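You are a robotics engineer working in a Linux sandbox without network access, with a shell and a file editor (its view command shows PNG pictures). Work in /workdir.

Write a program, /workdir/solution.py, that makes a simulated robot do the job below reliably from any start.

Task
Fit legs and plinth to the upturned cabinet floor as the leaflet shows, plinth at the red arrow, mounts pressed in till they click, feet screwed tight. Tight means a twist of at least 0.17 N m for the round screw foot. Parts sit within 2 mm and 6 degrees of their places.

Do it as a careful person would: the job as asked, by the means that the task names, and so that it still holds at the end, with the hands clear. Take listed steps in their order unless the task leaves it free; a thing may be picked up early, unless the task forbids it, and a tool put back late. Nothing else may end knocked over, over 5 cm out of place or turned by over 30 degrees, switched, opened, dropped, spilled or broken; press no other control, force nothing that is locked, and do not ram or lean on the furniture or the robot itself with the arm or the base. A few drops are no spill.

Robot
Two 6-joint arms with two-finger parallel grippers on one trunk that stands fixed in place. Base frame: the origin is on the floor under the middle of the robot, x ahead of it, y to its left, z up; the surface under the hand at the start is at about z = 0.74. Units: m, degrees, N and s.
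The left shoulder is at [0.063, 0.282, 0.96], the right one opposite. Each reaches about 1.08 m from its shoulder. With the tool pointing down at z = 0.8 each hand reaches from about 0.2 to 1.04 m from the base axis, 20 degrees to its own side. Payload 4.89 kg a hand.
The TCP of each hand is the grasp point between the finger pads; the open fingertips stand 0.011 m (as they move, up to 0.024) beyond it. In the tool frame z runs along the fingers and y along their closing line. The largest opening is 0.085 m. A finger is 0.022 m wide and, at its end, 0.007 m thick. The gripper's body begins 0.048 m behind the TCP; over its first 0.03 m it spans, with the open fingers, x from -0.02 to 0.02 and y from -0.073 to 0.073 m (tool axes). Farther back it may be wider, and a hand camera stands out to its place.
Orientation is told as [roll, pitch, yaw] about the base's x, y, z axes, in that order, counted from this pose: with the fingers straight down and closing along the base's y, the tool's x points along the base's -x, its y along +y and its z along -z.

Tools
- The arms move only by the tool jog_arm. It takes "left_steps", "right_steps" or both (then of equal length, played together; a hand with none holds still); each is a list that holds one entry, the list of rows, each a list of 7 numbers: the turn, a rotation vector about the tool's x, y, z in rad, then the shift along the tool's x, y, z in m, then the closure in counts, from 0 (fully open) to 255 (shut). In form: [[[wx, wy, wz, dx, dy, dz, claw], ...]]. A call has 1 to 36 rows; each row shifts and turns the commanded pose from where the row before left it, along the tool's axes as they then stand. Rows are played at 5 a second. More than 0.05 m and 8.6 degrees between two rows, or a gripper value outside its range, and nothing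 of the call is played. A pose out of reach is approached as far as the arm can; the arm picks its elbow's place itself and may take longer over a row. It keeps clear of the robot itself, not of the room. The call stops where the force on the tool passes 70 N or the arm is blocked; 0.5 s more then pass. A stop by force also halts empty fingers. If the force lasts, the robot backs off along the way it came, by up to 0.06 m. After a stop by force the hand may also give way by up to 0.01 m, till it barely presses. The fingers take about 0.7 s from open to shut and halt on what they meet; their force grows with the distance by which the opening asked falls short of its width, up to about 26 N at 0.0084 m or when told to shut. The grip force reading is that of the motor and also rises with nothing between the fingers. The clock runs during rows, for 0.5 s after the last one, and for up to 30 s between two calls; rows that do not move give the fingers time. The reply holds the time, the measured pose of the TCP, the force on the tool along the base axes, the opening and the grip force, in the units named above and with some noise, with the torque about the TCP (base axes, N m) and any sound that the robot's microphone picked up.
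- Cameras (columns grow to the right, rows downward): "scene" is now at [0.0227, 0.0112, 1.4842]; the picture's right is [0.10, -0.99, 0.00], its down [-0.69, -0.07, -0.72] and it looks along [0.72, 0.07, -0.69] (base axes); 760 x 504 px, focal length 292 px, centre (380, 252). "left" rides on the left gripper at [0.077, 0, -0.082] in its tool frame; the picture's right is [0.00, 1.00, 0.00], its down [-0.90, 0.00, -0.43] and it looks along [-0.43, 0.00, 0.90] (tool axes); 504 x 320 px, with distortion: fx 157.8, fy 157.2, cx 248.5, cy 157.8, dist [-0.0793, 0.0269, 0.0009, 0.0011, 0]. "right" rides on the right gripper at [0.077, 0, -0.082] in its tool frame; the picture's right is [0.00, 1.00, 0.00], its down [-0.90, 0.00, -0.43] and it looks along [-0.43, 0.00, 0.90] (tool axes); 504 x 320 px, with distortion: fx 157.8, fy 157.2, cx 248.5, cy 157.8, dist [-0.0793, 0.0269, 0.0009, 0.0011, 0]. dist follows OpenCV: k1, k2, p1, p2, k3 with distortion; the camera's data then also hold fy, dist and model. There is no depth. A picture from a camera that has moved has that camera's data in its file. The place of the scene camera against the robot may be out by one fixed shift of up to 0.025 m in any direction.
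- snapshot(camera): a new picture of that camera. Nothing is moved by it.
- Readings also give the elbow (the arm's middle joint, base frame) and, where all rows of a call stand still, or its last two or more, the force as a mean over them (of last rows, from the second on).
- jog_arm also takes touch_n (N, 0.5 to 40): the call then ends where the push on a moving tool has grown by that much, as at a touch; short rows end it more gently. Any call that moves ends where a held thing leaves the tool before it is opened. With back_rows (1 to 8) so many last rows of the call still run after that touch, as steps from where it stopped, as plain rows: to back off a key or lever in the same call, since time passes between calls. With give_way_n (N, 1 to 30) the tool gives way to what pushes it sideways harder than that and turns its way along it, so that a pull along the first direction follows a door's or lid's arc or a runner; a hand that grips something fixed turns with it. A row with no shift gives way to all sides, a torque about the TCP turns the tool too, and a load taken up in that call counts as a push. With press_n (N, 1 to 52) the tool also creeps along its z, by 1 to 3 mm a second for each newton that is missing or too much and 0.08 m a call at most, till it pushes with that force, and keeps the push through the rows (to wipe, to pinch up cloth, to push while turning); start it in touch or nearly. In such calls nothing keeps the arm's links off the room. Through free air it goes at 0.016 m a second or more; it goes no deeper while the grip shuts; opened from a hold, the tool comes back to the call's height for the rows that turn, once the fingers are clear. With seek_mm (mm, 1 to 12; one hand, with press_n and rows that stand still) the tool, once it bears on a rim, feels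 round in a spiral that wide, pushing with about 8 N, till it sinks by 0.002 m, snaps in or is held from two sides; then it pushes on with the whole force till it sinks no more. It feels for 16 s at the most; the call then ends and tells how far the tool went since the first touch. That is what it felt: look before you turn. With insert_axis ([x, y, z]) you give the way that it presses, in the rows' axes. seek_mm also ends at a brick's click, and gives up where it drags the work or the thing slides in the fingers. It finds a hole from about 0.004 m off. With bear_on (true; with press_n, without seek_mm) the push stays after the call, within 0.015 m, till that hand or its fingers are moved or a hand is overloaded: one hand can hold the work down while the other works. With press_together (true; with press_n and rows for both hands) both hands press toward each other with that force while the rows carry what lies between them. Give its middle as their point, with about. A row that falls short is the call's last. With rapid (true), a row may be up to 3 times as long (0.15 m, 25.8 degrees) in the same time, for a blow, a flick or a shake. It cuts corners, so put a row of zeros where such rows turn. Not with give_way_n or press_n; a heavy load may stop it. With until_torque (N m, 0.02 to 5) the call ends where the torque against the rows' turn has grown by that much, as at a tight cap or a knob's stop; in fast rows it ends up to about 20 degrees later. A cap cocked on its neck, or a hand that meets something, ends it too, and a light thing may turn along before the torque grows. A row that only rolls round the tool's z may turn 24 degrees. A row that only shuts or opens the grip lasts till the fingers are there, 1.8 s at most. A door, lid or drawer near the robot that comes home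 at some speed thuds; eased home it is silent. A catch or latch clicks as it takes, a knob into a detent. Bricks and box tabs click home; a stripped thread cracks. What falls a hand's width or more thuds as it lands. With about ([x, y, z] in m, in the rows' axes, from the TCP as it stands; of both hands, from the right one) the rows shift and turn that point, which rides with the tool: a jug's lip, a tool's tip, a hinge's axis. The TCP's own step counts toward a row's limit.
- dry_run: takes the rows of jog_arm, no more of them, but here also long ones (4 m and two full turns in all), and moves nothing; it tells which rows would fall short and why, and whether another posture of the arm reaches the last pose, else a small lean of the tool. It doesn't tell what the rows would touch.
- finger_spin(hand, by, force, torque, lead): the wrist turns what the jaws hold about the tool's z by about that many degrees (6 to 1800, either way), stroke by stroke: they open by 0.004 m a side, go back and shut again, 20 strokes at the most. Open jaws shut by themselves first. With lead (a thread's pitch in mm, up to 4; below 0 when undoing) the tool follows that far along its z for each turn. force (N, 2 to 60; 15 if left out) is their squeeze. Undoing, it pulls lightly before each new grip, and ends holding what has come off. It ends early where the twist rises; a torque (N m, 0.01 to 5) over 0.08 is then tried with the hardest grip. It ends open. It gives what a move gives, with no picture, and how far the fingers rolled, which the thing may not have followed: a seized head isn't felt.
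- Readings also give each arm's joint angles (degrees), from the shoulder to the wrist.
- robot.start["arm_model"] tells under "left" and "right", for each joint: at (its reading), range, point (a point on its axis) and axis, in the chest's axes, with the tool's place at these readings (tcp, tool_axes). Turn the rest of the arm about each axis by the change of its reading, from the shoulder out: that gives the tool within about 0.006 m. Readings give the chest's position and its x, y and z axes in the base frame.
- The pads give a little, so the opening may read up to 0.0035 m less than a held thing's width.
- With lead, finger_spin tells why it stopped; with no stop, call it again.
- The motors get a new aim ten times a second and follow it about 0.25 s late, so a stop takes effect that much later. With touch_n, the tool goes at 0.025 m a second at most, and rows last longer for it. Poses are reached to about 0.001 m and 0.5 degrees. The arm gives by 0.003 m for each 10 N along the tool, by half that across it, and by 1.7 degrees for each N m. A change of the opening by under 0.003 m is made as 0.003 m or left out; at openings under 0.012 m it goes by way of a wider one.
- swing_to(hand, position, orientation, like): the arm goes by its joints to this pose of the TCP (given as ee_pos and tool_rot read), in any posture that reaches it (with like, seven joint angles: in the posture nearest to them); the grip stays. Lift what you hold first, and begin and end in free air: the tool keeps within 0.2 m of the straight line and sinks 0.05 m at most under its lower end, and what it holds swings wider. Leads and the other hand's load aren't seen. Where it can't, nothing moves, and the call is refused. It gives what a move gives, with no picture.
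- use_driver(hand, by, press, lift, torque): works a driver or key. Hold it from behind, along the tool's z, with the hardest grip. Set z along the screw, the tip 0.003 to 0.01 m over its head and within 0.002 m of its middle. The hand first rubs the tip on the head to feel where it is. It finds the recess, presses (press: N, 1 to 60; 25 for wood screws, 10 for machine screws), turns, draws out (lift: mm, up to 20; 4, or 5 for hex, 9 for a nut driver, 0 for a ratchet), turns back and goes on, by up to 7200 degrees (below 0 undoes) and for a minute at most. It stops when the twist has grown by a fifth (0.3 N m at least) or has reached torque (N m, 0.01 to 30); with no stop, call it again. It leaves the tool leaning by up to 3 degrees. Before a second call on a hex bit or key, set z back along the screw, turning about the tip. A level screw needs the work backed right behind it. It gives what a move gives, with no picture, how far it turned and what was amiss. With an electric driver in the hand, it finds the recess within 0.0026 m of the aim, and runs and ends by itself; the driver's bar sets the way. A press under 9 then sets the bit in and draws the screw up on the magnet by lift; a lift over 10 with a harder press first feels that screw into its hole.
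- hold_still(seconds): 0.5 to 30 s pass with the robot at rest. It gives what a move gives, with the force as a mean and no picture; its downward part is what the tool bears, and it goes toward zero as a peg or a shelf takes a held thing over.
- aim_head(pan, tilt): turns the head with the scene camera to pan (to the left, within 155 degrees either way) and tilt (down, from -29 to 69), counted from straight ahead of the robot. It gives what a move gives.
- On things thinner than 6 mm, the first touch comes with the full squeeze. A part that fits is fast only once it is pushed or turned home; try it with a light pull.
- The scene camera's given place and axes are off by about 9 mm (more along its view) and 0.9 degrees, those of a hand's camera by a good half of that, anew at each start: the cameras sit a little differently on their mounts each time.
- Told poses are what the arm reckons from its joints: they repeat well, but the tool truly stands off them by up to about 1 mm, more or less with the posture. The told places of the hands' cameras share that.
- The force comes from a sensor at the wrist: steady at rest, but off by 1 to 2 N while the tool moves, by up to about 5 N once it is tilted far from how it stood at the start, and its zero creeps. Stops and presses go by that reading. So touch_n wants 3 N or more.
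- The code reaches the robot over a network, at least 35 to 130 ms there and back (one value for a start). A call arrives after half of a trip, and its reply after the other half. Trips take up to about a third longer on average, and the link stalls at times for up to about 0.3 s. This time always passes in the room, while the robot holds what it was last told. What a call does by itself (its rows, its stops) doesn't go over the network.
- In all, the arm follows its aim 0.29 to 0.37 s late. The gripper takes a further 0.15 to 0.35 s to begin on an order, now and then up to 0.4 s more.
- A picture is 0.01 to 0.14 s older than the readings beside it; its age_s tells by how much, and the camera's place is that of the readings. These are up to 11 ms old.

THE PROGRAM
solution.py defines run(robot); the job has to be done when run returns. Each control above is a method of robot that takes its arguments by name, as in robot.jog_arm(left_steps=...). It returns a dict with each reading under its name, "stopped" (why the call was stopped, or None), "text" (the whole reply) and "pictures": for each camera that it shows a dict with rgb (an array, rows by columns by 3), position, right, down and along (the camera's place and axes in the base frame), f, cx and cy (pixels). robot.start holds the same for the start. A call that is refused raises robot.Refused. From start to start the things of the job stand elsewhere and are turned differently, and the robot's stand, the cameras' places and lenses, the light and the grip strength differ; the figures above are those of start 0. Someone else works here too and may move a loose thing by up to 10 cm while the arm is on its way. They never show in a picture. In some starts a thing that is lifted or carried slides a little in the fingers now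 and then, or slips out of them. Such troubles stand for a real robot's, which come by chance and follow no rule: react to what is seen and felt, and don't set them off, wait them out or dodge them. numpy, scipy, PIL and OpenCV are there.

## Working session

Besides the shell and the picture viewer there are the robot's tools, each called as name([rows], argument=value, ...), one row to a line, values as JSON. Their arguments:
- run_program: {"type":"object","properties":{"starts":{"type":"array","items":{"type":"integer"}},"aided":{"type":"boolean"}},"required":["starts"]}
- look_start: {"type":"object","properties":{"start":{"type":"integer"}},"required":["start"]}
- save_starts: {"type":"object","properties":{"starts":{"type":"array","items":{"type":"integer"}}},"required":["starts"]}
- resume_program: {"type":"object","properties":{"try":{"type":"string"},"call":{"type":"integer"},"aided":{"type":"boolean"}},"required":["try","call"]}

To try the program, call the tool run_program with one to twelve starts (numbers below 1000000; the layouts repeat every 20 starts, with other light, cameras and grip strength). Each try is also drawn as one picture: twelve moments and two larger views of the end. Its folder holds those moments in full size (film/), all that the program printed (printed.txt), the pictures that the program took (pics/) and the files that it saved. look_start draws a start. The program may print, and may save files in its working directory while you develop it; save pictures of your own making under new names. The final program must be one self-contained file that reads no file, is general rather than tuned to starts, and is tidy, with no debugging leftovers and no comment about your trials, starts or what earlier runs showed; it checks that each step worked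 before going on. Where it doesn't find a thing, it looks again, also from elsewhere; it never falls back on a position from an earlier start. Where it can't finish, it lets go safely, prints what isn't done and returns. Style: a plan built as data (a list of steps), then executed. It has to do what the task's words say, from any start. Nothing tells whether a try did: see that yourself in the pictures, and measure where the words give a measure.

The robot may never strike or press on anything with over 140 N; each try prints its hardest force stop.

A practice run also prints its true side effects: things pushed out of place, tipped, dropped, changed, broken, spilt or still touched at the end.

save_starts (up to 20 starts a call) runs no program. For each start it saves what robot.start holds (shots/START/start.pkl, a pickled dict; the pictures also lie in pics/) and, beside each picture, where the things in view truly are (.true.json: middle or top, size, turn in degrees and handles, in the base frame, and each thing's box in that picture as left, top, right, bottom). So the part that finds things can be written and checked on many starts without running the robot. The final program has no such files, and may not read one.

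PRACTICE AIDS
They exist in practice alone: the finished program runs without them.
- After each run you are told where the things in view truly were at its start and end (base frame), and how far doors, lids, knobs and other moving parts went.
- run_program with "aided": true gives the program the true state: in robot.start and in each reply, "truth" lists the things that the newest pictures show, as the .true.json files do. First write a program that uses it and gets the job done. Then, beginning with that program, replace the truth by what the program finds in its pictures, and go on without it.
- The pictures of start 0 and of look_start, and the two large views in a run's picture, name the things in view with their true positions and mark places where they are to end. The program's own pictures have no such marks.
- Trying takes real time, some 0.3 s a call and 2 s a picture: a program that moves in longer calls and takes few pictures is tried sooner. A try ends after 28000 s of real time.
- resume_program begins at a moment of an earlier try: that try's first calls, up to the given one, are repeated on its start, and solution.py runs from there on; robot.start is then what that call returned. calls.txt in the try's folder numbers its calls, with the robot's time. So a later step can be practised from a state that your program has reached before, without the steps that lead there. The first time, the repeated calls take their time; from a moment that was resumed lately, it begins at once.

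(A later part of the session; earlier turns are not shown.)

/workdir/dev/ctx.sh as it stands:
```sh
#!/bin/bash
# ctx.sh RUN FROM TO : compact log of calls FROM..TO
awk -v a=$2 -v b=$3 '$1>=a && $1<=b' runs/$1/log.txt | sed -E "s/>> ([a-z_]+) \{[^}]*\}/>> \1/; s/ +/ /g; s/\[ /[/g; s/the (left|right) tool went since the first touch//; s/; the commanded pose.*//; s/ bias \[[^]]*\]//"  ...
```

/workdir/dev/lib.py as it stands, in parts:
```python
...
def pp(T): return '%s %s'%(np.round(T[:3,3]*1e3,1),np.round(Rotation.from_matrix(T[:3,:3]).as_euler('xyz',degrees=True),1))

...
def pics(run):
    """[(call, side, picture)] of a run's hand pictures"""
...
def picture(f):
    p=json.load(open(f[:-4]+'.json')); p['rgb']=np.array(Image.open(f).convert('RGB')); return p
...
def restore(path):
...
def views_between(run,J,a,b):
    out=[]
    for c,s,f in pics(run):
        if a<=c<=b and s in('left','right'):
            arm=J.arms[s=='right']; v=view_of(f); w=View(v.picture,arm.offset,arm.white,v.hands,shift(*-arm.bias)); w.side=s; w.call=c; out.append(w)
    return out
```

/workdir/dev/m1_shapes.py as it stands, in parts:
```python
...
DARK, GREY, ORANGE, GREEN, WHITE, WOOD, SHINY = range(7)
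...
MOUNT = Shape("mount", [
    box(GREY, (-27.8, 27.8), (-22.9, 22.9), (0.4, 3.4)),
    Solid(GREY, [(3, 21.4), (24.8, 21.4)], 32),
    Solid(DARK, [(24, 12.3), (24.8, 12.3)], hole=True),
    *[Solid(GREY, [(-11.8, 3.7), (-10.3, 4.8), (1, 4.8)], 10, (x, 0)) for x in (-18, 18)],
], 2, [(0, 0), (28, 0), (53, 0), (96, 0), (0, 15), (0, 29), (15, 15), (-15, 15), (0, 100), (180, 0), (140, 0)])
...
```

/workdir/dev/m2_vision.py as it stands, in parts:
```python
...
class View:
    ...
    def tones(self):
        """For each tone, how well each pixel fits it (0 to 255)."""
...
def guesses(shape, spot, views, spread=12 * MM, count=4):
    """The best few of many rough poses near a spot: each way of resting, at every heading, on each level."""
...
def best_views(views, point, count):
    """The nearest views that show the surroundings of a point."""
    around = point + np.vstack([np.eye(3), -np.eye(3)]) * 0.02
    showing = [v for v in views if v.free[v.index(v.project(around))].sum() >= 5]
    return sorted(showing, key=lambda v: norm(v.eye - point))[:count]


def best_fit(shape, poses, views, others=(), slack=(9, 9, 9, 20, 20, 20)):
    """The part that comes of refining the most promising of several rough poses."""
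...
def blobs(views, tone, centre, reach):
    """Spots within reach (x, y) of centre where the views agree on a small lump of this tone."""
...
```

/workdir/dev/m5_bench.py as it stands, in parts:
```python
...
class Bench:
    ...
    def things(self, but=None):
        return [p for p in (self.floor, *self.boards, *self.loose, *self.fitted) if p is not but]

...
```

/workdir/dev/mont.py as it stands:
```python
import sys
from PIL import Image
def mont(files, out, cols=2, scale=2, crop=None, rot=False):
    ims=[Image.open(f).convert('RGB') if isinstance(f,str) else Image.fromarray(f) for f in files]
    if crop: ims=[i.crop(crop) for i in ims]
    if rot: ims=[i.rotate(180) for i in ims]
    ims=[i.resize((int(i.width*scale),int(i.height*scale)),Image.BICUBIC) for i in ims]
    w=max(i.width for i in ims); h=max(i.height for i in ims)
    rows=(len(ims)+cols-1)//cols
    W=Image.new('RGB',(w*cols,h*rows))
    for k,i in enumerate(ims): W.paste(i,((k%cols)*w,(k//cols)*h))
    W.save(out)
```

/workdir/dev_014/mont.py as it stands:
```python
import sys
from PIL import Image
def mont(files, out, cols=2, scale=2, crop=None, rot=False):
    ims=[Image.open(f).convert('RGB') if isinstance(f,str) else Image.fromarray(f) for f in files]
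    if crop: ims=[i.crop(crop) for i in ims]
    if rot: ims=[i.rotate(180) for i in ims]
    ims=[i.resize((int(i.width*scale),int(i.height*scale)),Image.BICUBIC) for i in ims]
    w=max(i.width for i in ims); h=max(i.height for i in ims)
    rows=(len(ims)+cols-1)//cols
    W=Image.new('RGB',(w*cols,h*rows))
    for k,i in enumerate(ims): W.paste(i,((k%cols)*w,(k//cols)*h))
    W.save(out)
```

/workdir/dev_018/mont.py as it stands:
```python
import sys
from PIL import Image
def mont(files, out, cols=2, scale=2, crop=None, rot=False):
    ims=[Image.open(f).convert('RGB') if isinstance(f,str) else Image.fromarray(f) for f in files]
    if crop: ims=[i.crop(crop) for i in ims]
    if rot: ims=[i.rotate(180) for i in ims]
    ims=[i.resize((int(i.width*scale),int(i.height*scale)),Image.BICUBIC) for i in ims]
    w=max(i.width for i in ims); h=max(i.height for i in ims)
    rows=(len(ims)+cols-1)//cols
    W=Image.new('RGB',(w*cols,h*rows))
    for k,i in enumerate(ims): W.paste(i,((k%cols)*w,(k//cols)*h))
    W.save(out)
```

View /workdir/runs/019_start137/film.png

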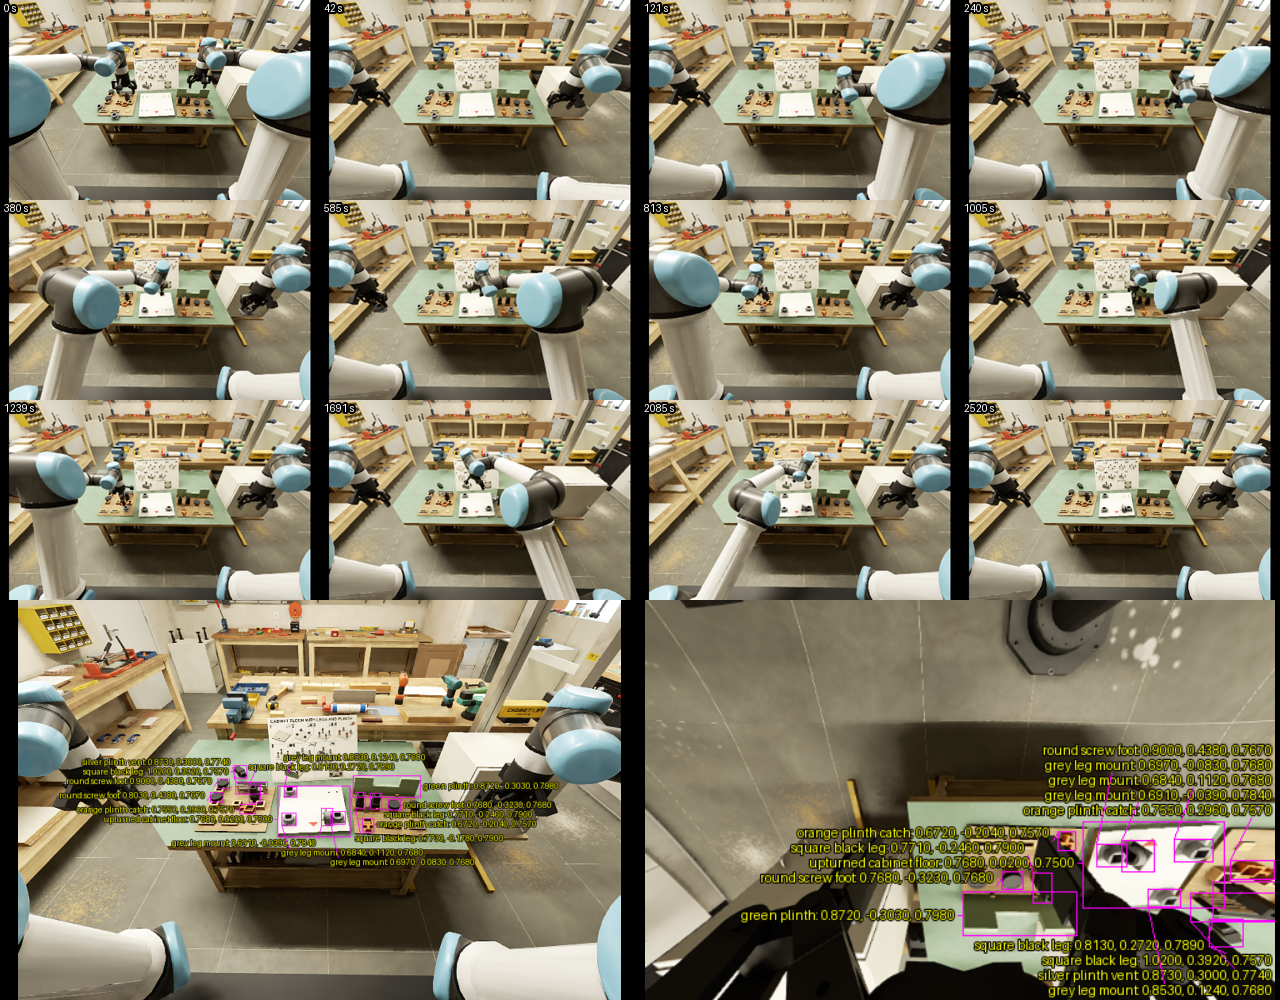

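```bash
cd /workdir && dev/ctx.sh 019_start137 629 1700 200 | grep -v '>> jog_arm \[.the' | head -150; ls runs/019_start137 | grep -E 'seat|inspect' | tr '\n' ' '
```

```text
 629 1005.3 took [-0.4 -0.4 0.4] [0. -0. -0.3] F [-0.1 -0.6 0.8] T [0.13 -0.03 0. ] gap 46.0 want 45.8
 631 1008.8 load mount 1.10
 645 1028.5 gauge 0.49 [0.6 0.4 0.8] [-0.9 2. 1. ] gap 46.0 z 909 err [-0.3 0.5 0.6] tilt 106.6/107 yaw 36/-146.0
 645 1028.5 HAND_OVER
 649 1038.2 take, last match 0.49 err [-667.5 -107.6 -762.2] tilt 62.0/0 yaw 179/-83.0
 655 1047.0 took [0.3 0.7 -0. ] [0.4 0. -0. ] F [1. 1.1 1.8] T [0.22 0.33 -0.2 ] gap 41.5 want 42.8
 675 1075.6 gauge 0.34 [1. -0.4 -0.8] [-0.1 0.5 0.8] gap 41.5 z 915 err [-0.5 0.3 -0.5] tilt 50.4/50 yaw -71/110.0
 679 1084.5 seat 0.56 floor [0.2 -0.3 0. ] -0.0 host [0. -0. 0.] 0.0 tool left [686.1 111.5 849. ] [-0.4 -0.4 4.6] err [0.3 -0.1 -0.4] tilt 0.3/1 yaw 94/-86.0
 680 1086.3 !! insert the arm did not get to its place
 680 1086.3 RECOVER
 682 1089.4 push [0. 0. 30.] 15 short 0.0 F [0.8 1.1 -0.8] T [-0.17 0.13 0.01] gap 41.5 [-0. -0.1 78. ] [0.1 0.1 -0.1]
 705 1120.0 follow True 5 0.72 [-0.4 0.3 0. ] [0. 0. 0.5]
 705 1120.0 FIT mount 2 setbacks 2
 723 1147.4 gauge 0.35 [-0.7 0. -1.3] [0.6 0.3 -0.6] gap 41.5 z 913 err [-0.3 1.3 0.4] tilt 49.6/50 yaw -110/70.0
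 727 1156.1 seat 0.53 floor [0.9 0.8 0. ] -0.5 host [0. -0. 0.] -0.0 tool left [684.1 110.8 847.9] [0.5 -0.7 4.9] err [1.1 -0.4 0.7] tilt 0.2/0 yaw 95/-85.0
 728 1157.8 !! insert the arm did not get to its place
 728 1157.8 RECOVER
 730 1160.9 push [0. 0. 30.] 15 short 0.0 F [1.2 1.3 -1.3] T [-0.18 0.17 0.01] gap 41.5 [-0.5 1. 79. ] [-0. -0. 0.4]
 749 1187.3 follow True 5 0.70 [-0.1 -0. 0. ] [0. 0. 0.5]
 749 1187.3 PUT_DOWN
 753 1204.0 push [-0. -0. -130.] 5 short 20.5 F [1.1 0.8 0.2] T [-0.13 0.13 0. ] gap 41.5 [147.1 -13.8 6.2] [1. 0.7 -94.2]
 755 1207.3 SEARCH
 768 1221.6 update [('vent', 0.35, 875, 298), ('foot', 0.48, 766, -410), ('leg', 0.47, 775, -178), ('leg', 0.47, 814, 270), ('catch', 0.45, 755, 294), ('leg', 0.44, 771, -246), ('catch', 0.43, 673, -2
 768 1221.6 FIT mount 2 setbacks 3
 768 1221.6 choose left [692.6 258.3 763.5] [0.6 7.5 -0.8] 0.64 (-98, -78, 1.2)
 775 1235.0 inspect 0.57 [692. 258.4 764.5] [0.4 8.5 -0.3] moved 1.1 err [1.9 -1.6 0.9] tilt 8.5/8 yaw -0/180.0
 775 1235.0 grasp [0.8 -1.4 28.2] [0. 7. -60.] tool [695.4 259.6 792.5] [7.2 2.3 120.2] gap 54
 780 1242.3 take, last match 0.64 err [1.9 -1.5 0.9] tilt 8.5/8 yaw -0/180.0
 786 1251.3 took [-0.6 0.5 0.1] [0.4 0. -0. ] F [1.1 1.1 0.3] T [-0.14 0.15 -0.01] gap 41.5 want 42.8
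 787 1253.8 push [0. 0. 40.] 15 short 0.0 F [1.4 0.8 -1.2] T [-0.11 0.21 -0.02] gap 41.5 [146.8 -16.5 43.2] [0.8 8.2 -93.8]
 788 1254.8 load mount 0.90
 803 1282.7 gauge 0.38 [-0.8 0.4 3. ] [0.4 -1.2 0.8] gap 41.5 z 910 err [-0.4 -2. -1.7] tilt 60.8/61 yaw -136/44.0
 807 1289.1 seat 0.85 floor [0.9 0.6 0. ] -0.5 host [0. 0. 0.] -0.0 tool left [686.4 111.4 853. ] [0.5 7.9 34.9] err [-1.2 -0. -2.3] tilt 0.3/1 yaw -86/95.0
 808 1291.0 !! insert the arm did not get to its place
 808 1291.0 RECOVER
 810 1294.2 push [0. 0. 30.] 15 short 0.0 F [1. 1.3 -0.7] T [-0.18 0.14 0.02] gap 41.5 [0.4 0. 74.7] [0.2 0.2 0.2]
 830 1322.5 follow True 5 0.72 [-0.2 0.1 0. ] [0. 0. 0.5]
 830 1322.5 FIT mount 2 setbacks 4
 845 1349.6 gauge 0.36 [-0.7 -1.1 -3.3] [-0.7 1.6 -1.2] gap 41.5 z 919 err [-0.2 0.7 -0.1] tilt 41.1/41 yaw 52/-128.0
 849 1359.8 seat 0.85 floor [1.1 0.8 0. ] -0.5 host [0. -0. 0.] -0.0 tool left [682.9 110.6 849.8] [-0.4 6.9 33.9] err [0.3 -0.2 0.7] tilt 0.3/1 yaw -86/94.0
 850 1361.6 !! insert the arm did not get to its place
 850 1361.6 RECOVER
 852 1364.7 push [0. 0. 30.] 15 short 0.0 F [1.1 0.7 -1.4] T [-0.12 0.14 0. ] gap 41.5 [1.2 -2.2 78.5] [-0.1 -0.1 0.4]
 875 1395.3 follow True 5 0.71 [-0.3 -0.2 0. ] [0. 0. 0.5]
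 875 1395.3 FIT mount 2 setbacks 5
 890 1420.7 gauge 0.28 [0.7 0.2 -0.6] [-0.9 1.4 -0.3] gap 41.5 z 914 err [-0. 0.9 0.2] tilt 51.5/50 yaw 47/-134.0
 894 1430.9 seat 0.81 floor [1.1 0.7 0. ] -0.5 host [0. 0. 0.] -0.0 tool left [682.8 112.2 850.1] [-1.2 5.5 33.7] err [4.2 2.2 3.7] tilt 0.3/2 yaw -86/95.0
 895 1432.6 !! insert the arm did not get to its place
 895 1432.6 RECOVER
 897 1435.9 push [0. 0. 30.] 15 short 0.0 F [2. 0.6 -1.5] T [-0.08 0.27 -0.02] gap 41.5 [-0.3 -2.2 82.8] [-0.1 0. 0.4]
 921 1469.3 follow True 5 0.71 [-0.4 0.1 0. ] [0. 0. 0.5]
 921 1469.3 PUT_DOWN
 925 1485.4 push [-0. -0. -130.] 5 short 21.2 F [2. 1.4 0.2] T [-0.19 0.24 0.02] gap 41.5 [-185.2 16.7 7.6] [4.1 3.5 -78.2]
 927 1489.4 SEARCH
 940 1503.4 update [('vent', 0.35, 875, 298), ('foot', 0.48, 766, -410), ('leg', 0.47, 775, -178), ('leg', 0.47, 814, 270), ('catch', 0.45, 755, 294), ('leg', 0.44, 771, -246), ('catch', 0.43, 673, -2
 940 1503.4 FIT mount 2 setbacks 6
 940 1503.4 choose left [690.2 290.9 761.7] [29.2 0.4 14.3] 0.63 (-98, -78, 1.2)
 947 1516.7 inspect 0.67 [690.5 291.3 761.7] [29.4 0.4 14.2] moved 0.5 err [1.4 -0.8 0.4] tilt 29.4/29 yaw 14/14.0
 947 1516.7 grasp [0. 4.5 31.7] [0. -15. -90.] tool [693.6 280.1 791.5] [-0.4 14.4 -75.9] gap 54
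 952 1525.2 take, last match 0.62 err [1.2 -0.9 0.7] tilt 29.6/29 yaw 14/14.0
 958 1533.7 took [-0.5 0.2 0.2] [-0.4 0.2 0.2] F [1.4 0.9 -0.8] T [-0.08 0.19 0.06] gap 41.5 want 42.8
 959 1536.2 push [0. 0. 40.] 15 short 0.0 F [1.5 0. -1.5] T [0.04 0.21 0.05] gap 41.5 [-179. 17.2 40.3] [29.7 0.1 100.3]
 960 1537.3 load mount 0.90
 975 1560.1 gauge 0.19 [3.4 -0.7 4. ] [0.6 -0.8 -2.4] gap 41.5 z 945 err [-1. -0.8 -1. ] tilt 50.1/52 yaw -87/-90.0
 979 1569.3 seat 0.59 floor [1. 0.5 0. ] -0.4 host [0. 0. 0.] -0.0 tool left [682.8 111. 857.6] [1.4 -14.3 1.6] err [1.7 -0.9 -0.8] tilt 0.3/5 yaw 94/92.0
 980 1571.1 !! insert the arm did not get to its place
 980 1571.1 RECOVER
 982 1574.2 push [0. 0. 30.] 15 short 0.0 F [1.7 0.4 -1.8] T [-0.06 0.19 -0.02] gap 41.5 [-0.4 0.1 76.8] [-0.3 0.1 0.3]
1007 1608.8 follow True 5 0.72 [-0.2 0. 0. ] [0. 0. 0.4]
1007 1608.8 FIT mount 2 setbacks 7
1021 1632.9 >> jog_arm ['heard: thud', 'stopped in row 6 (left hand): the held thing left the tool
1022 1635.0 !! gauge the mount slipped out of the fingers
1022 1635.0 RECOVER
1041 1663.2 follow True 5 0.76 [0.1 -0. 0. ] [0. 0. -0.5]
1041 1663.2 SEARCH
1059 1688.1 update [('vent', 0.35, 875, 298), ('foot', 0.48, 766, -410), ('leg', 0.47, 775, -178), ('leg', 0.47, 814, 270), ('catch', 0.45, 755, 294), ('leg', 0.44, 771, -246), ('catch', 0.43, 673, -2
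1059 1688.1 FIT mount 2 setbacks 8
1059 1688.1 choose right [836.4 -149. 774.2] [166.3 13.6 40.1] 0.50 (-98, -78, 1.2)
1066 1700.5 inspect 0.49 [835.6 -149.5 774.8] [165.9 15.1 39.3] moved 1.3 err [1.3 -0.7 1.8] tilt 159.5/162 yaw 39/40.0
1066 1700.5 grasp [0. 2.8 -8.6] [180. -15. 90.] tool [837.8 -148.5 783.6] [-15.1 0.9 -50.9] gap 67
1073 1709.1 take, last match 0.57 err [1.4 -0.6 1.4] tilt 159.5/162 yaw 39/40.0
1080 1718.7 took [-0. 0.1 0. ] [-0.2 -0. 0.1] F [0.1 0.1 0.7] T [0.02 0.01 -0.03] gap 55.9 want 55.6
1081 1721.2 push [0. 0. 40.] 15 short 0.0 F [0.4 -0.4 -0.1] T [0.07 0.05 -0.05] gap 55.9 [-269.1 -132. 52.8] [165.8 14.8 -54.6]
1082 1722.2 load mount 0.70
1096 1741.7 gauge 0.26 [-1.4 0.7 2.8] [-1.8 -0.3 -0.9] gap 55.9 z 911 err [-0.8 1. -1.5] tilt 139.7/140 yaw -89/-89.0
1096 1741.7 HAND_OVER
1102 1757.7 take, last match 0.26 err [-674.5 -107.3 -759.9] tilt 15.4/0 yaw 89/-83.0
1108 1765.9 took [-0.5 0.6 -0.4] [-0.3 0.1 -0.4] F [2. 1.8 1.3] T [0.25 0.21 0.17] gap 41.5 want 42.8
1126 1795.0 gauge 0.32 [0.5 -0.8 1.7] [1.7 0.7 -0.2] gap 41.5 z 912 err [0.8 0.9 -0.5] tilt 59.5/60 yaw -24/-27.0
1127 1799.9 >> jog_arm ['heard: thud', 'stopped in row 20 (left hand): the held thing left the tool
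1128 1802.0 !! travel the mount slipped out of the fingers
1128 1802.0 RECOVER
1146 1823.9 follow True 5 0.76 [-0. 0. 0.] [0. 0. 0.]
1146 1823.9 SEARCH
1159 1839.7 update [('vent', 0.35, 875, 298), ('foot', 0.48, 766, -410), ('leg', 0.47, 775, -178), ('leg', 0.47, 814, 270), ('catch', 0.45, 755, 294), ('leg', 0.44, 771, -246), ('catch', 0.43, 673, -2
1159 1839.7 FIT mount 2 setbacks 9
1159 1839.7 choose left [673.8 107.1 771.9] [-1.1 -0. -82.8] 0.45 (-98, -78, 1.2)
1166 1851.8 inspect 0.43 [673.6 107.1 772.5] [-1.1 -0. -83. ] moved 0.6 err [1.7 -0.9 1. ] tilt 1.1/0 yaw -83/-83.0
1166 1851.8 grasp [0. 1.6 28.2] [0. -7. -90.] tool [672.5 107. 800.7] [-0. -5.9 7. ] gap 54
1170 1857.0 take, last match 0.37 err [1.7 -0.8 0.8] tilt 1.4/0 yaw -83/-83.0
1176 1865.7 took [-0.1 0.5 -0.7] [-0. -0.3 0.3] F [1.3 0.5 -0.3] T [-0.07 0.21 0.01] gap 41.5 want 42.8
1177 1868.2 push [0. 0. 40.] 15 short 0.0 F [0.8 0.4 -1.6] T [-0.05 0.13 0. ] gap 41.5 [-2.5 12.6 50.7] [-1.1 -0.1 -177.1]
1178 1869.2 load mount 1.20
1193 1889.0 gauge 0.36 [0.6 -1. 0.4] [-0.5 0.9 0.5] gap 41.5 z 917 err [0.1 0.2 -1.2] tilt 41.2/41 yaw 109/110.0
1197 1897.7 seat 0.72 floor [0.1 -0. 0. ] -0.0 host [0. -0. 0.] 0.0 tool left [683.2 112.8 850.6] [-0.7 -8.2 3.9] err [0.8 -1.3 0. ] tilt 0.4/2 yaw -87/-86.0
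1202 1905.4 push [-0. -0. -25.3] 8 short 20.4 F [1.6 0.4 1.3] T [0. 0.22 0.03] gap 41.5 [0.6 0.4 11.2] [0.2 -0. -0. ]
1203 1912.4 >> jog_arm [': [-0.0018, 0.0006, -0.0093]', 'stopped in row 2 (left hand): it sank and bears again, or is held from two sides
1204 1916.3 >> jog_arm ['heard: snap']
1204 1916.3 push [-0. -0. -32.2] 38 short 30.6 F [0.2 -0.1 3.1] T [0.12 0.01 0.05] gap 41.5 [-0.4 -1.2 0. ] [0.2 0.6 0.1]
1204 1916.3 inserted
1206 1920.5 FIT mount 1 setbacks 0
1206 1920.5 choose left [986.4 31.8 768.6] [-166.7 -31.7 13.1] 0.27 (98, 92, 1.2)
1215 1932.3 inspect 0.32 [992.6 36.8 753.9] [-26. 2.1 95.7] moved 4.4 err [136.7 -87.2 -8.2] tilt 26.1/0 yaw 96/-85.0
1215 1932.3 !! best_grasp the mount cannot be got at
1215 1932.3 RECOVER
1234 1954.4 follow True 5 0.90 [-0.1 0.1 0. ] [0. 0. 0.]
1234 1954.4 FIT mount 1 setbacks 1
1234 1954.4 choose right [992.6 36.8 753.9] [-26. 2.1 95.7] 0.32 (98, 92, 1.2)
1245 1973.0 inspect 0.25 [978.7 37.7 767.6] [112.2 -1. 97.8] moved 7.6 err [131.7 -85.5 -2.8] tilt 112.2/0 yaw 98/-85.0
1245 1973.0 !! best_grasp the mount cannot be got at
1245 1973.0 RECOVER
1268 1999.2 follow True 5 0.88 [-0.1 -0. 0. ] [0. 0. 0.5]
1268 1999.2 FIT mount 1 setbacks 2
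1268 1999.2 choose right [978.7 37.7 767.6] [112.2 -1. 97.8] 0.25 (98, 92, 1.2)
1277 2011.2 inspect 0.28 [985.4 38.1 765.1] [-23.5 7. 92.9] moved 6.2 err [129.7 -85.3 3. ] tilt 24.5/0 yaw 93/-85.0
1277 2011.2 grasp [0. -6.5 35. ] [0. 22. -90.] tool [965.4 39.4 794.5] [5. 45.1 -170. ] gap 57
1284 2024.4 take, last match 0.12 err [130.6 -85.2 1.6] tilt 24.8/0 yaw 93/-85.0
1290 2033.8 !! take the fingers did not get round the part
1290 2033.8 RECOVER
1309 2061.3 follow True 5 0.89 [-0.1 0. 0. ] [0. 0. 0.]
1309 2061.3 SEARCH
1329 2086.9 update [('vent', 0.35, 875, 298), ('foot', 0.48, 766, -410), ('leg', 0.47, 775, -178), ('leg', 0.47, 814, 270), ('catch', 0.45, 755, 294), ('leg', 0.44, 771, -246), ('catch', 0.43, 673, -2
1329 2086.9 FIT mount 1 setbacks 3
1329 2086.9 choose left [986.2 38.2 763.7] [-23.8 7. 92.9] 0.28 (98, 92, 1.2)
1338 2100.2 inspect 0.40 [987.9 36.3 774.8] [171.8 -1.5 97. ] moved 5.9 err [135.8 -87.5 0.3] tilt 171.7/0 yaw 97/-85.0
1338 2100.2 !! best_grasp the mount cannot be got at
1338 2100.2 RECOVER
1358 2123.0 follow True 5 0.91 [0.3 -0. 0. ] [0. 0. -0.5]
1358 2123.0 FIT mount 1 setbacks 4
1358 2123.0 choose right [987.9 36.3 774.8] [171.8 -1.5 97. ] 0.40 (98, 92, 1.2)
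1369 2140.9 inspect 0.30 [991.4 36.7 768.6] [171.3 -10. 102.4] moved 7.1 err [139.1 -86. -5.8] tilt 166.7/0 yaw 102/-85.0
1369 2140.9 !! best_grasp the mount cannot be got at
1369 2140.9 RECOVER
1393 2168.8 follow True 5 0.90 [-0.3 -0. 0. ] [0. 0. 0.5]
1393 2168.8 FIT mount 1 setbacks 5
1393 2168.8 choose left [991.4 36.7 768.6] [171.3 -10. 102.4] 0.30 (98, 92, 1.2)
1403 2185.8 inspect 0.31 [994.3 36.6 766.8] [154.3 -5.2 99.3] moved 5.1 err [144. -86.5 -7. ] tilt 153.8/0 yaw 99/-85.0
1403 2185.8 !! best_grasp the mount cannot be got at
1403 2185.8 RECOVER
1424 2209.8 follow True 5 0.91 [0.3 0.1 0. ] [0. 0. -0.4]
dbg_0081_inspect.jpg dbg_0154_inspect.jpg dbg_0189_seat.jpg dbg_0236_seat.jpg dbg_0289_inspect.jpg dbg_0322_seat.jpg dbg_0366_seat.jpg dbg_0414_seat.jpg dbg_0463_inspect.jpg dbg_0494_seat.jpg dbg_0513_inspect.jpg dbg_0548_seat.jpg dbg_0564_inspect.jpg dbg_0619_inspect.jpg dbg_0679_seat.jpg dbg_0727_seat.jpg dbg_0775_inspect.jpg dbg_0807_seat.jpg dbg_0849_seat.jpg dbg_0894_seat.jpg dbg_0947_inspect.jpg dbg_0979_seat.jpg dbg_1066_inspect.jpg dbg_1166_inspect.jpg dbg_1197_seat.jpg dbg_1215_inspect.jpg dbg_1245_inspect.jpg dbg_1277_inspect.jpg dbg_1338_inspect.jpg dbg_1369_inspect.jpg dbg_1403_inspect.jpg dbg_1435_inspect.jpg dbg_1468_inspect.jpg dbg_1496_inspect.jpg dbg_1529_inspect.jpg dbg_1561_inspect.jpg dbg_1593_inspect.jpg dbg_1624_inspect.jpg dbg_1655_inspect.jpg 
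```

```bash
cd /workdir && cat > /tmp/a.py <<'E'
from lib import *
run='019_start137'
P=[(c,s,f) for c,s,f in pics(run) if 113<c<147 or c in (189,322)]
print([(c,s) for c,s,f in P])
mont([picture(f)['rgb'][::-1,::-1] for c,s,f in P],'/tmp/a.png',3,1)
E
dev/py /tmp/a.py; sed -n 188,193p runs/019_start137/calls.txt | cut -c1-400
```

```text
[(120, 'right'), (123, 'right'), (126, 'right'), (129, 'right'), (132, 'right'), (137, 'left'), (140, 'left'), (143, 'left'), (146, 'left'), (189, 'right'), (322, 'left')]
188 285.6 s hold_still
189 285.7 s snapshot
190 286.8 s hold_still
191 288.7 s jog_arm
192 289.7 s hold_still
193 290.8 s hold_still
```

View /tmp/a.png

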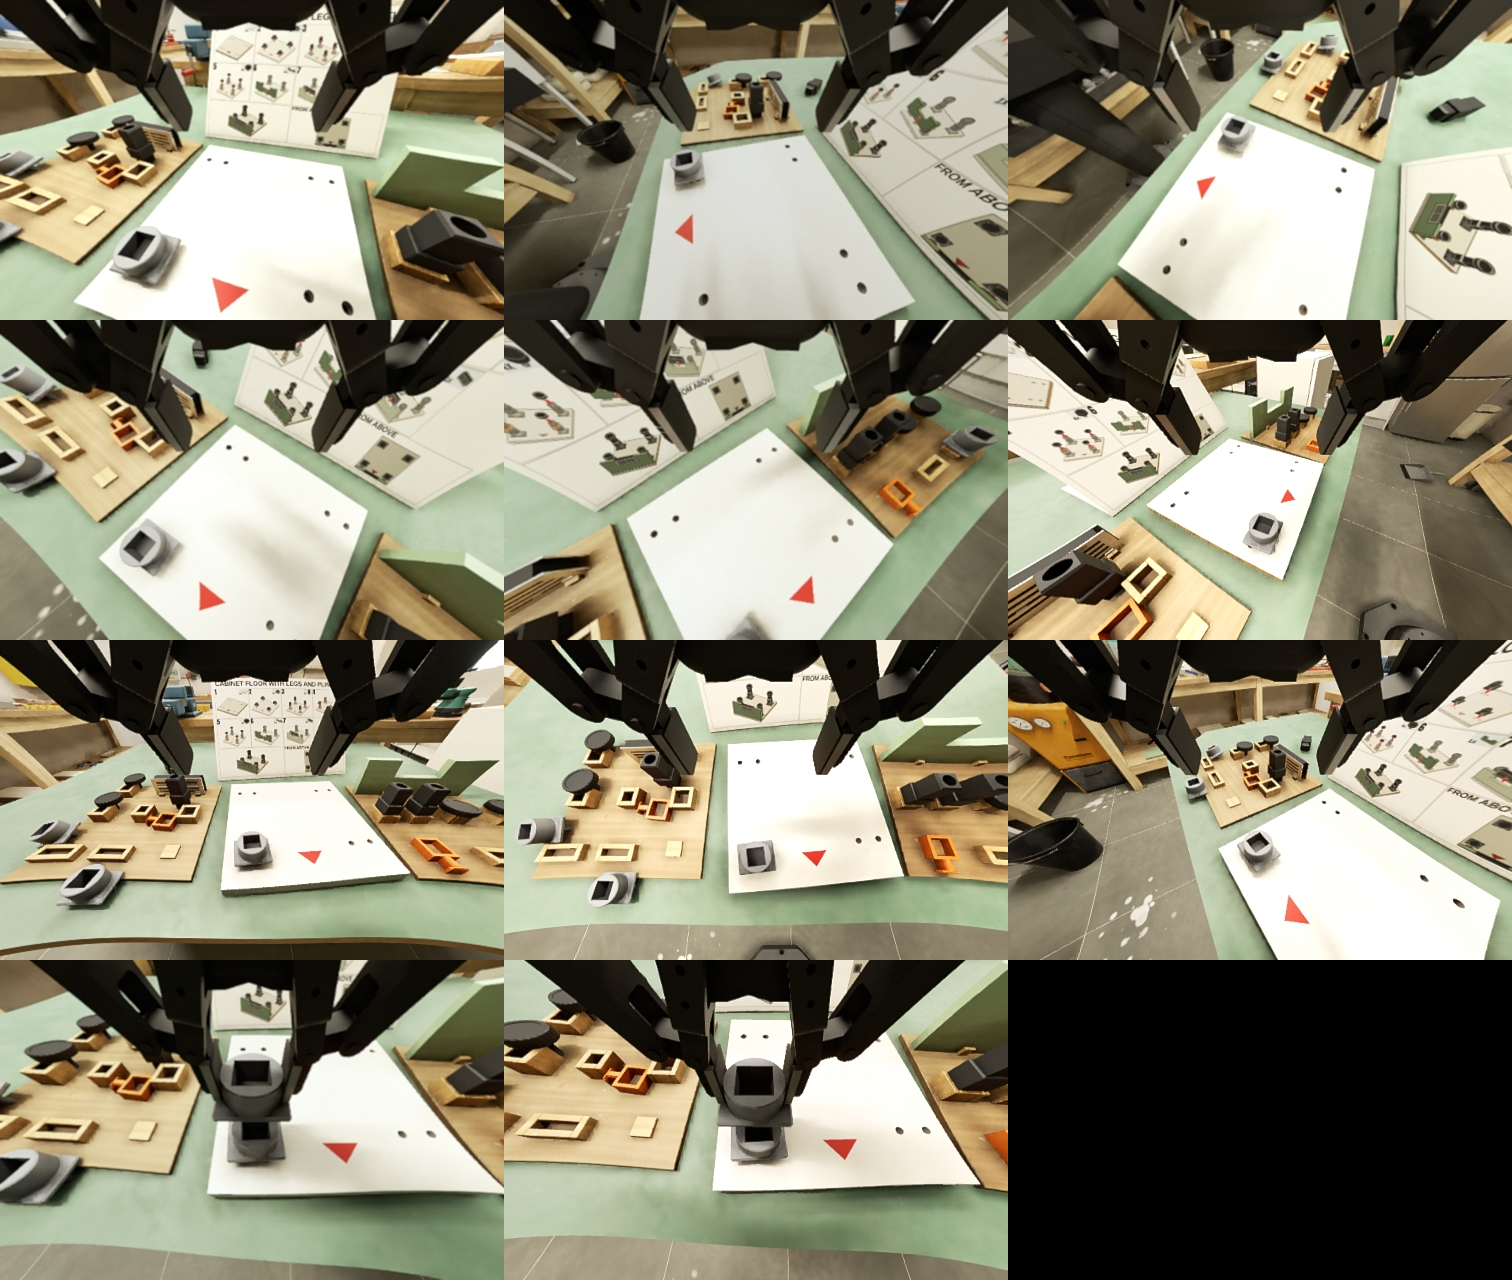

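```bash
cd /workdir && cat > /tmp/a.py <<'E'
from lib import *
run='019_start137'
J=restore(run+'/state_0146')
V=views_between(run,J,113,146)
ims=[]
for v in V[3:]:
    H,W=v.picture['rgb'].shape[:2]
    ims+= [v.picture['rgb'][::-1,::-1], np.dstack([v.tones[k].reshape(H,W) for k in (GREY,WHITE,DARK)])[::-1,::-1]]
mont(ims,'/tmp/a.png',4,.75)
known=J.bench.things()
for views in (V[5:],V):
    for tone in (GREY,DARK):
        print([tuple((s[:2]*1e3).round()) for s in blobs(views,tone,(.69,.1),(.2,.2))])
spot=np.array([.674,.107,.77]); near=best_views(V[5:],spot,4)
p=best_fit(MOUNT,guesses(MOUNT,spot,near,spread=.018,count=3),near,known); print(p.score,pp(p.pose))
E
dev/py /tmp/a.py | sed 's/np.float64//g'
```

```text
[((640.0), (130.0)), ((865.0), (250.0)), ((660.0), (-50.0)), ((625.0), (295.0)), ((845.0), (135.0)), ((645.0), (30.0)), ((810.0), (120.0)), ((720.0), (140.0)), ((865.0), (295.0)), ((820.0), (-45.0)), ((880.0), (150.0)), ((555.0), (250.0)), ((795.0), (145.0)), ((720.0), (220.0)), ((820.0), (35.0)), ((545.0), (-75.0)), ((540.0), (55.0)), ((545.0), (125.0)), ((790.0), (240.0)), ((685.0), (245.0)), ((490.0), (120.0)), ((490.0), (85.0)), ((885.0), (180.0)), ((655.0), (225.0)), ((665.0), (275.0)), ((705.0), (295.0))]
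[((825.0), (280.0)), ((670.0), (105.0)), ((620.0), (295.0)), ((535.0), (35.0)), ((490.0), (130.0))]
[((870.0), (250.0)), ((635.0), (130.0)), ((630.0), (295.0)), ((885.0), (280.0)), ((550.0), (295.0)), ((680.0), (-50.0)), ((650.0), (45.0)), ((850.0), (130.0)), ((865.0), (295.0)), ((710.0), (140.0)), ((655.0), (-20.0)), ((815.0), (110.0)), ((560.0), (205.0)), ((885.0), (145.0)), ((490.0), (295.0)), ((835.0), (-45.0)), ((525.0), (95.0)), ((490.0), (115.0)), ((545.0), (135.0)), ((490.0), (215.0)), ((720.0), (220.0)), ((525.0), (0.0)), ((560.0), (30.0)), ((490.0), (0.0)), ((680.0), (245.0)), ((790.0), (235.0)), ((550.0), (-75.0)), ((555.0), (-20.0))]
[((820.0), (280.0)), ((675.0), (105.0)), ((625.0), (295.0)), ((885.0), (245.0)), ((530.0), (-25.0)), ((540.0), (150.0)), ((540.0), (0.0)), ((490.0), (265.0)), ((520.0), (235.0)), ((540.0), (205.0))]
0.40696240923678045 [673.5 106.9 772.2] [ 1.4  0.5 96.8]
```

View /tmp/a.png

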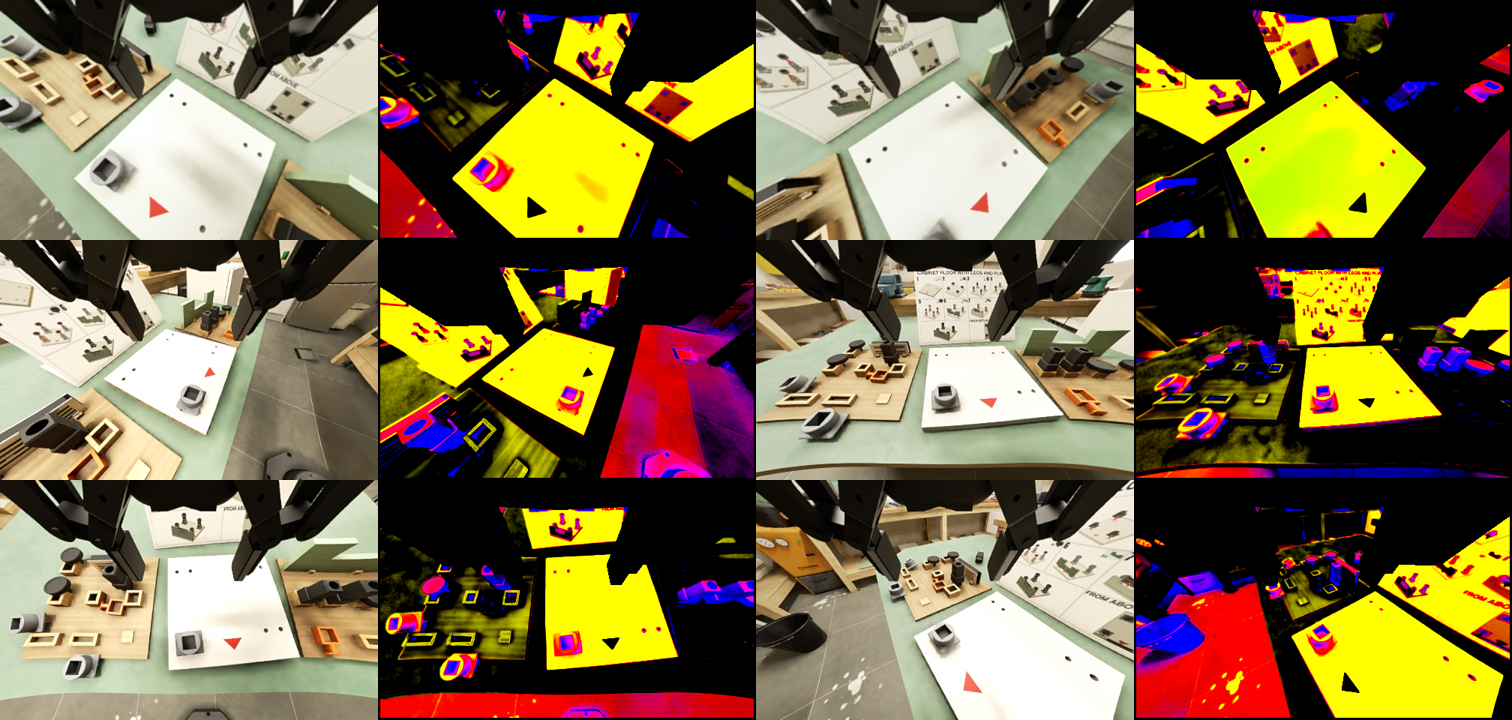

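```bash
cd /workdir && for s in 130 131 133 134 135 136 138; do echo "== $s"; grep -E '!!|plinth 0|heard: (pop|thud)' runs/019_start$s/log.txt | cut -c1-250 | sed -E 's/ +/ /g'; grep -h ' load ' runs/019_start$s/log.txt | awk '{printf "%s %s, ", $4,$5}'; echo; done
```

```text
== 130
 313 542.5 !! travel the leg slipped out of the fingers
1180 2252.6 >> jog_arm {} ['heard: pop']
1198 2271.7 >> jog_arm {} ['heard: pop']
1205 2281.0 !! fit a mount has sprung out
1319 2486.6 !! insert the plinth does not go in
1389 2604.1 plinth 0.91 5 [0.3 1.3 0.3] [0. 0.1 0.2] middle [0.4 1.3 0.3] truth [('plinth', array([ 0.1, -120. , 59. ]), 0), ('h vent', array([-275.8, 103.2, 24. ]), 0)]
1416 2644.6 plinth 0.91 5 [-0.3 -0. 0.3] [-0.1 -0. -0. ] middle [-0.3 0. 0.2] truth [('plinth', array([ -0.9, -122. , 59. ]), 0), ('h vent', array([-275.8, 103.2, 24. ]), 0)]
1488 2766.1 plinth 0.74 5 [-1. -0.4 0.1] [-0.1 0.1 -0.1] middle [-0.9 -0.4 0.1] truth [('plinth', array([ -1.9, -122.1, 59. ]), 0), ('h vent', array([ -1.8, -126.1, 83. ]), 0)]
1515 2806.4 plinth 0.73 5 [-0.9 -0.5 0.1] [-0. -0. -0.1] middle [-0.9 -0.5 0. ] truth [('plinth', array([ -1.9, -122.1, 59. ]), 0), ('h vent', array([ -0.8, -126. , 83. ]), 0)]
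1542 2846.6 plinth 0.72 5 [-0.6 -0.1 0.2] [-0.1 -0. -0.1] middle [-0.6 -0.1 0.2] truth [('plinth', array([ -0.9, -121. , 59. ]), 0), ('h vent', array([ -0.8, -125. , 83. ]), 0)]
mount 0.50, mount 0.80, mount 1.20, mount 1.00, leg 1.80, leg 1.60, leg 0.80, leg 0.10, leg 0.70, catch 0.90, catch 0.70, foot 0.80, foot 0.60, foot 0.60, foot 0.90, plinth 3.10, vent 2.00, 
== 131
1057 1914.9 !! fetch the plinth is caught in something
1154 2060.1 plinth 0.75 5 [-0.6 0.1 0.3] [ 0. -0.1 -0.5] middle [-0.6 0.1 0.3] truth [('plinth', array([ 0.1, -122. , 59. ]), 0), ('h vent', array([-164.7, -307.9, 24. ]), 0)]
1219 2164.1 plinth 0.74 5 [-0.6 -0.5 0.3] [-0.1 0. -0.4] middle [-0.5 -0.5 0.3] truth [('plinth', array([ 0.1, -121. , 59. ]), 0), ('h vent', array([ 0.2, -126. , 83. ]), 0)]
mount 0.80, mount 2.00, mount 0.80, mount 1.00, leg 0.10, leg 0.90, leg 1.80, leg 0.70, catch 0.60, catch 1.20, foot 1.00, foot 1.60, foot 0.50, foot 1.00, plinth 4.00, vent 0.80, 
== 133
 213 356.5 !! insert the mount does not go in
 365 602.9 !! insert the leg does not go in
 935 1566.9 !! push the foot slipped out of the fingers
1269 2133.2 plinth 0.83 5 [-0.4 -0. -0. ] [-0.1 0. 0.1] middle [-0.4 -0. -0. ] truth [('plinth', array([ -0.8, -121.1, 59. ]), 0), ('h vent', array([-293.6, 126.8, 22. ]), 7)]
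1344 2223.0 !! fetch no vent is to be found
1510 2454.3 !! insert the vent does not go in
1575 2558.0 plinth 0.93 5 [ 0.7 0.5 -0.1] [-0. -0. -0.] middle [ 0.6 0.5 -0.1] truth [('plinth', array([ 0.2, -121.1, 59. ]), 0), ('h vent', array([ 0.4, -126.1, 83. ]), 0)]
mount 1.00, mount 0.30, mount 1.10, mount 0.70, leg 0.80, leg 1.00, leg 0.50, leg 0.30, catch 1.40, catch 0.30, foot 0.60, foot 0.90, foot 0.30, foot 0.70, plinth 3.70, vent 0.70, 
== 134
 494 834.0 !! insert the leg does not go in
 667 1121.2 !! fetch the foot is caught in something
 797 1402.0 >> jog_arm {} ['heard: pop']
 824 1431.7 !! fit a mount has sprung out
1221 2174.2 !! fetch the plinth is caught in something
1323 2318.4 plinth 0.88 5 [-2.9 -1.1 0.1] [-0.1 0.1 -0.4] middle [-2.7 -1. 0.1] truth [('plinth', array([ -2.5, -122.5, 59. ]), 0), ('h vent', array([-276.1, 92. , 24. ]), 0)]
1350 2357.4 plinth 0.85 5 [ 0.1 -1.2 0.1] [-0. 0.1 -0.3] middle [ 0.2 -1.1 0.1] truth [('plinth', array([ 0.5, -122.3, 59. ]), 0), ('h vent', array([-276.1, 92. , 24. ]), 0)]
1378 2397.4 plinth 0.89 5 [-0.1 0.7 0. ] [0. 0. 0.1] middle [-0.1 0.6 0. ] truth [('plinth', array([ 0.4, -120.3, 59. ]), 0), ('h vent', array([-276.1, 92. , 24. ]), 0)]
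1446 2502.1 plinth 0.84 5 [-0.4 0.7 0. ] [ 0. -0. 0.2] middle [-0.4 0.6 0. ] truth [('plinth', array([ 0.4, -120.3, 59. ]), 0), ('h vent', array([ -0.3, -125.3, 83. ]), 0)]
mount -0.10, mount 0.30, mount 0.30, mount 0.50, leg 0.30, leg 0.80, leg 1.00, leg 1.10, catch 0.40, catch 1.20, foot 1.10, foot 0.20, foot 0.20, foot 1.10, plinth 3.20, vent 1.20, 
== 135
1071 1922.5 plinth 0.88 5 [-0.8 0.1 0.2] [-0.1 0.1 0.1] middle [-0.7 0.3 0.2] truth [('plinth', array([ -1., -121., 59.]), 0), ('h vent', array([-269., 88., 24.]), 0)]
1118 2008.6 !! insert the vent does not go in
1186 2117.8 plinth 0.81 5 [-0.8 0.5 0.2] [-0.1 0.1 -0.2] middle [-0.8 0.6 0.2] truth [('plinth', array([ -0., -121., 59.]), 0), ('h vent', array([ -1., -126., 83.]), 0)]
1213 2160.2 plinth 0.84 5 [-0.9 0.4 0.2] [-0.1 0.1 -0.2] middle [-0.8 0.4 0.2] truth [('plinth', array([ -0., -121., 59.]), 0), ('h vent', array([ -0., -126., 83.]), 0)]
1240 2203.4 plinth 0.83 5 [-0.2 0. 0.2] [-0.1 0. -0. ] middle [-0.2 0.1 0.2] truth [('plinth', array([ -0., -121., 59.]), 0), ('h vent', array([ 1., -126., 83.]), 0)]
mount 0.70, mount 0.50, mount 0.20, mount 0.60, leg 0.50, leg 0.70, leg 0.30, leg 0.60, catch 0.80, catch 0.90, foot 0.60, foot 0.60, foot 1.30, foot 1.10, plinth 2.90, vent 1.40, 
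== 136
 434 732.7 >> jog_arm {} ['heard: thud', 'stopped in row 21 (left hand): the held thing left the tool; the commanded pose is now the measured one']
 435 734.8 !! travel the leg slipped out of the fingers
 580 980.7 !! travel the catch slipped out of the fingers
 700 1161.4 >> jog_arm {} ['heard: thud', 'stopped in row 4 (right hand): the held thing left the tool; the commanded pose is now the measured one']
 701 1163.5 !! travel the catch slipped out of the fingers
 751 1233.6 !! take the fingers did not get round the part
1332 2308.1 plinth 0.88 5 [ 0.5 -0.4 0.1] [-0.1 0. 0.5] middle [ 0.4 -0.3 0.1] truth [('plinth', array([ -0., -122., 59.]), 0), ('h vent', array([-314., 175., 1.]), 90)]
1428 2474.0 plinth 0.83 5 [ 0.3 -0.4 0. ] [-0.1 -0.1 0.6] middle [ 0.2 -0.3 0. ] truth [('plinth', array([ -0., -122., 59.]), 0), ('h vent', array([ -0., -126., 83.]), 0)]
mount 1.00, mount 0.70, mount 0.60, mount 0.70, leg 1.40, leg 1.50, leg 1.20, leg 0.80, leg 0.20, catch 1.00, catch 1.00, catch 0.00, catch 0.70, foot 0.70, foot 0.10, foot 0.40, foot -0.80, plinth 3.90, vent 1.30, 
== 138
 633 1058.3 !! fetch the foot is caught in something
 787 1349.5 !! fetch the foot is no longer where it was
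1241 2282.0 plinth 0.93 5 [ 0.1 -1.1 0.3] [-0.2 0.2 0.4] middle [ 0.2 -0.9 0.3] truth [('plinth', array([ 0.4, -122.1, 59. ]), 0), ('h vent', array([-276.1, 89.7, 24. ]), 0)]
1268 2323.0 plinth 0.96 5 [ 0. -0.1 0.3] [-0.2 0.1 0.1] middle [0.1 0. 0.3] truth [('plinth', array([ 0.3, -121.1, 59. ]), 0), ('h vent', array([-276.1, 89.7, 24. ]), 0)]
1334 2434.2 plinth 0.81 5 [-1.1 -0.6 0.3] [-0.2 0.1 0.1] middle [-1. -0.5 0.3] truth [('plinth', array([ -0.6, -122.2, 59. ]), 0), ('h vent', array([ -0.4, -126.2, 83. ]), 0)]
1361 2475.5 plinth 0.80 5 [-1. -0.5 0.4] [-0.2 0.1 0. ] middle [-0.9 -0.4 0.4] truth [('plinth', array([ -0.6, -122.2, 59. ]), 0), ('h vent', array([ 0.6, -126.1, 83. ]), 0)]
1388 2516.3 plinth 0.82 5 [-1. -0.4 0.5] [-0.2 0.1 0.1] middle [-1. -0.3 0.5] truth [('plinth', array([ -0.6, -122.2, 59. ]), 0), ('h vent', array([ 0.6, -126.1, 83. ]), 0)]
1415 2557.3 plinth 0.82 5 [-0.9 -0.6 0.4] [-0.2 0.1 0. ] middle [-0.8 -0.4 0.4] truth [('plinth', array([ -0.6, -122.2, 59. ]), 0), ('h vent', array([ 0.6, -126.1, 83. ]), 0)]
mount 1.50, mount 0.80, mount 1.30, mount 0.80, leg 1.50, leg 1.20, leg 1.80, leg 1.10, catch 1.90, catch 0.60, foot 1.00, foot 1.10, foot 1.90, foot 0.60, plinth 3.80, vent 1.60, 
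```

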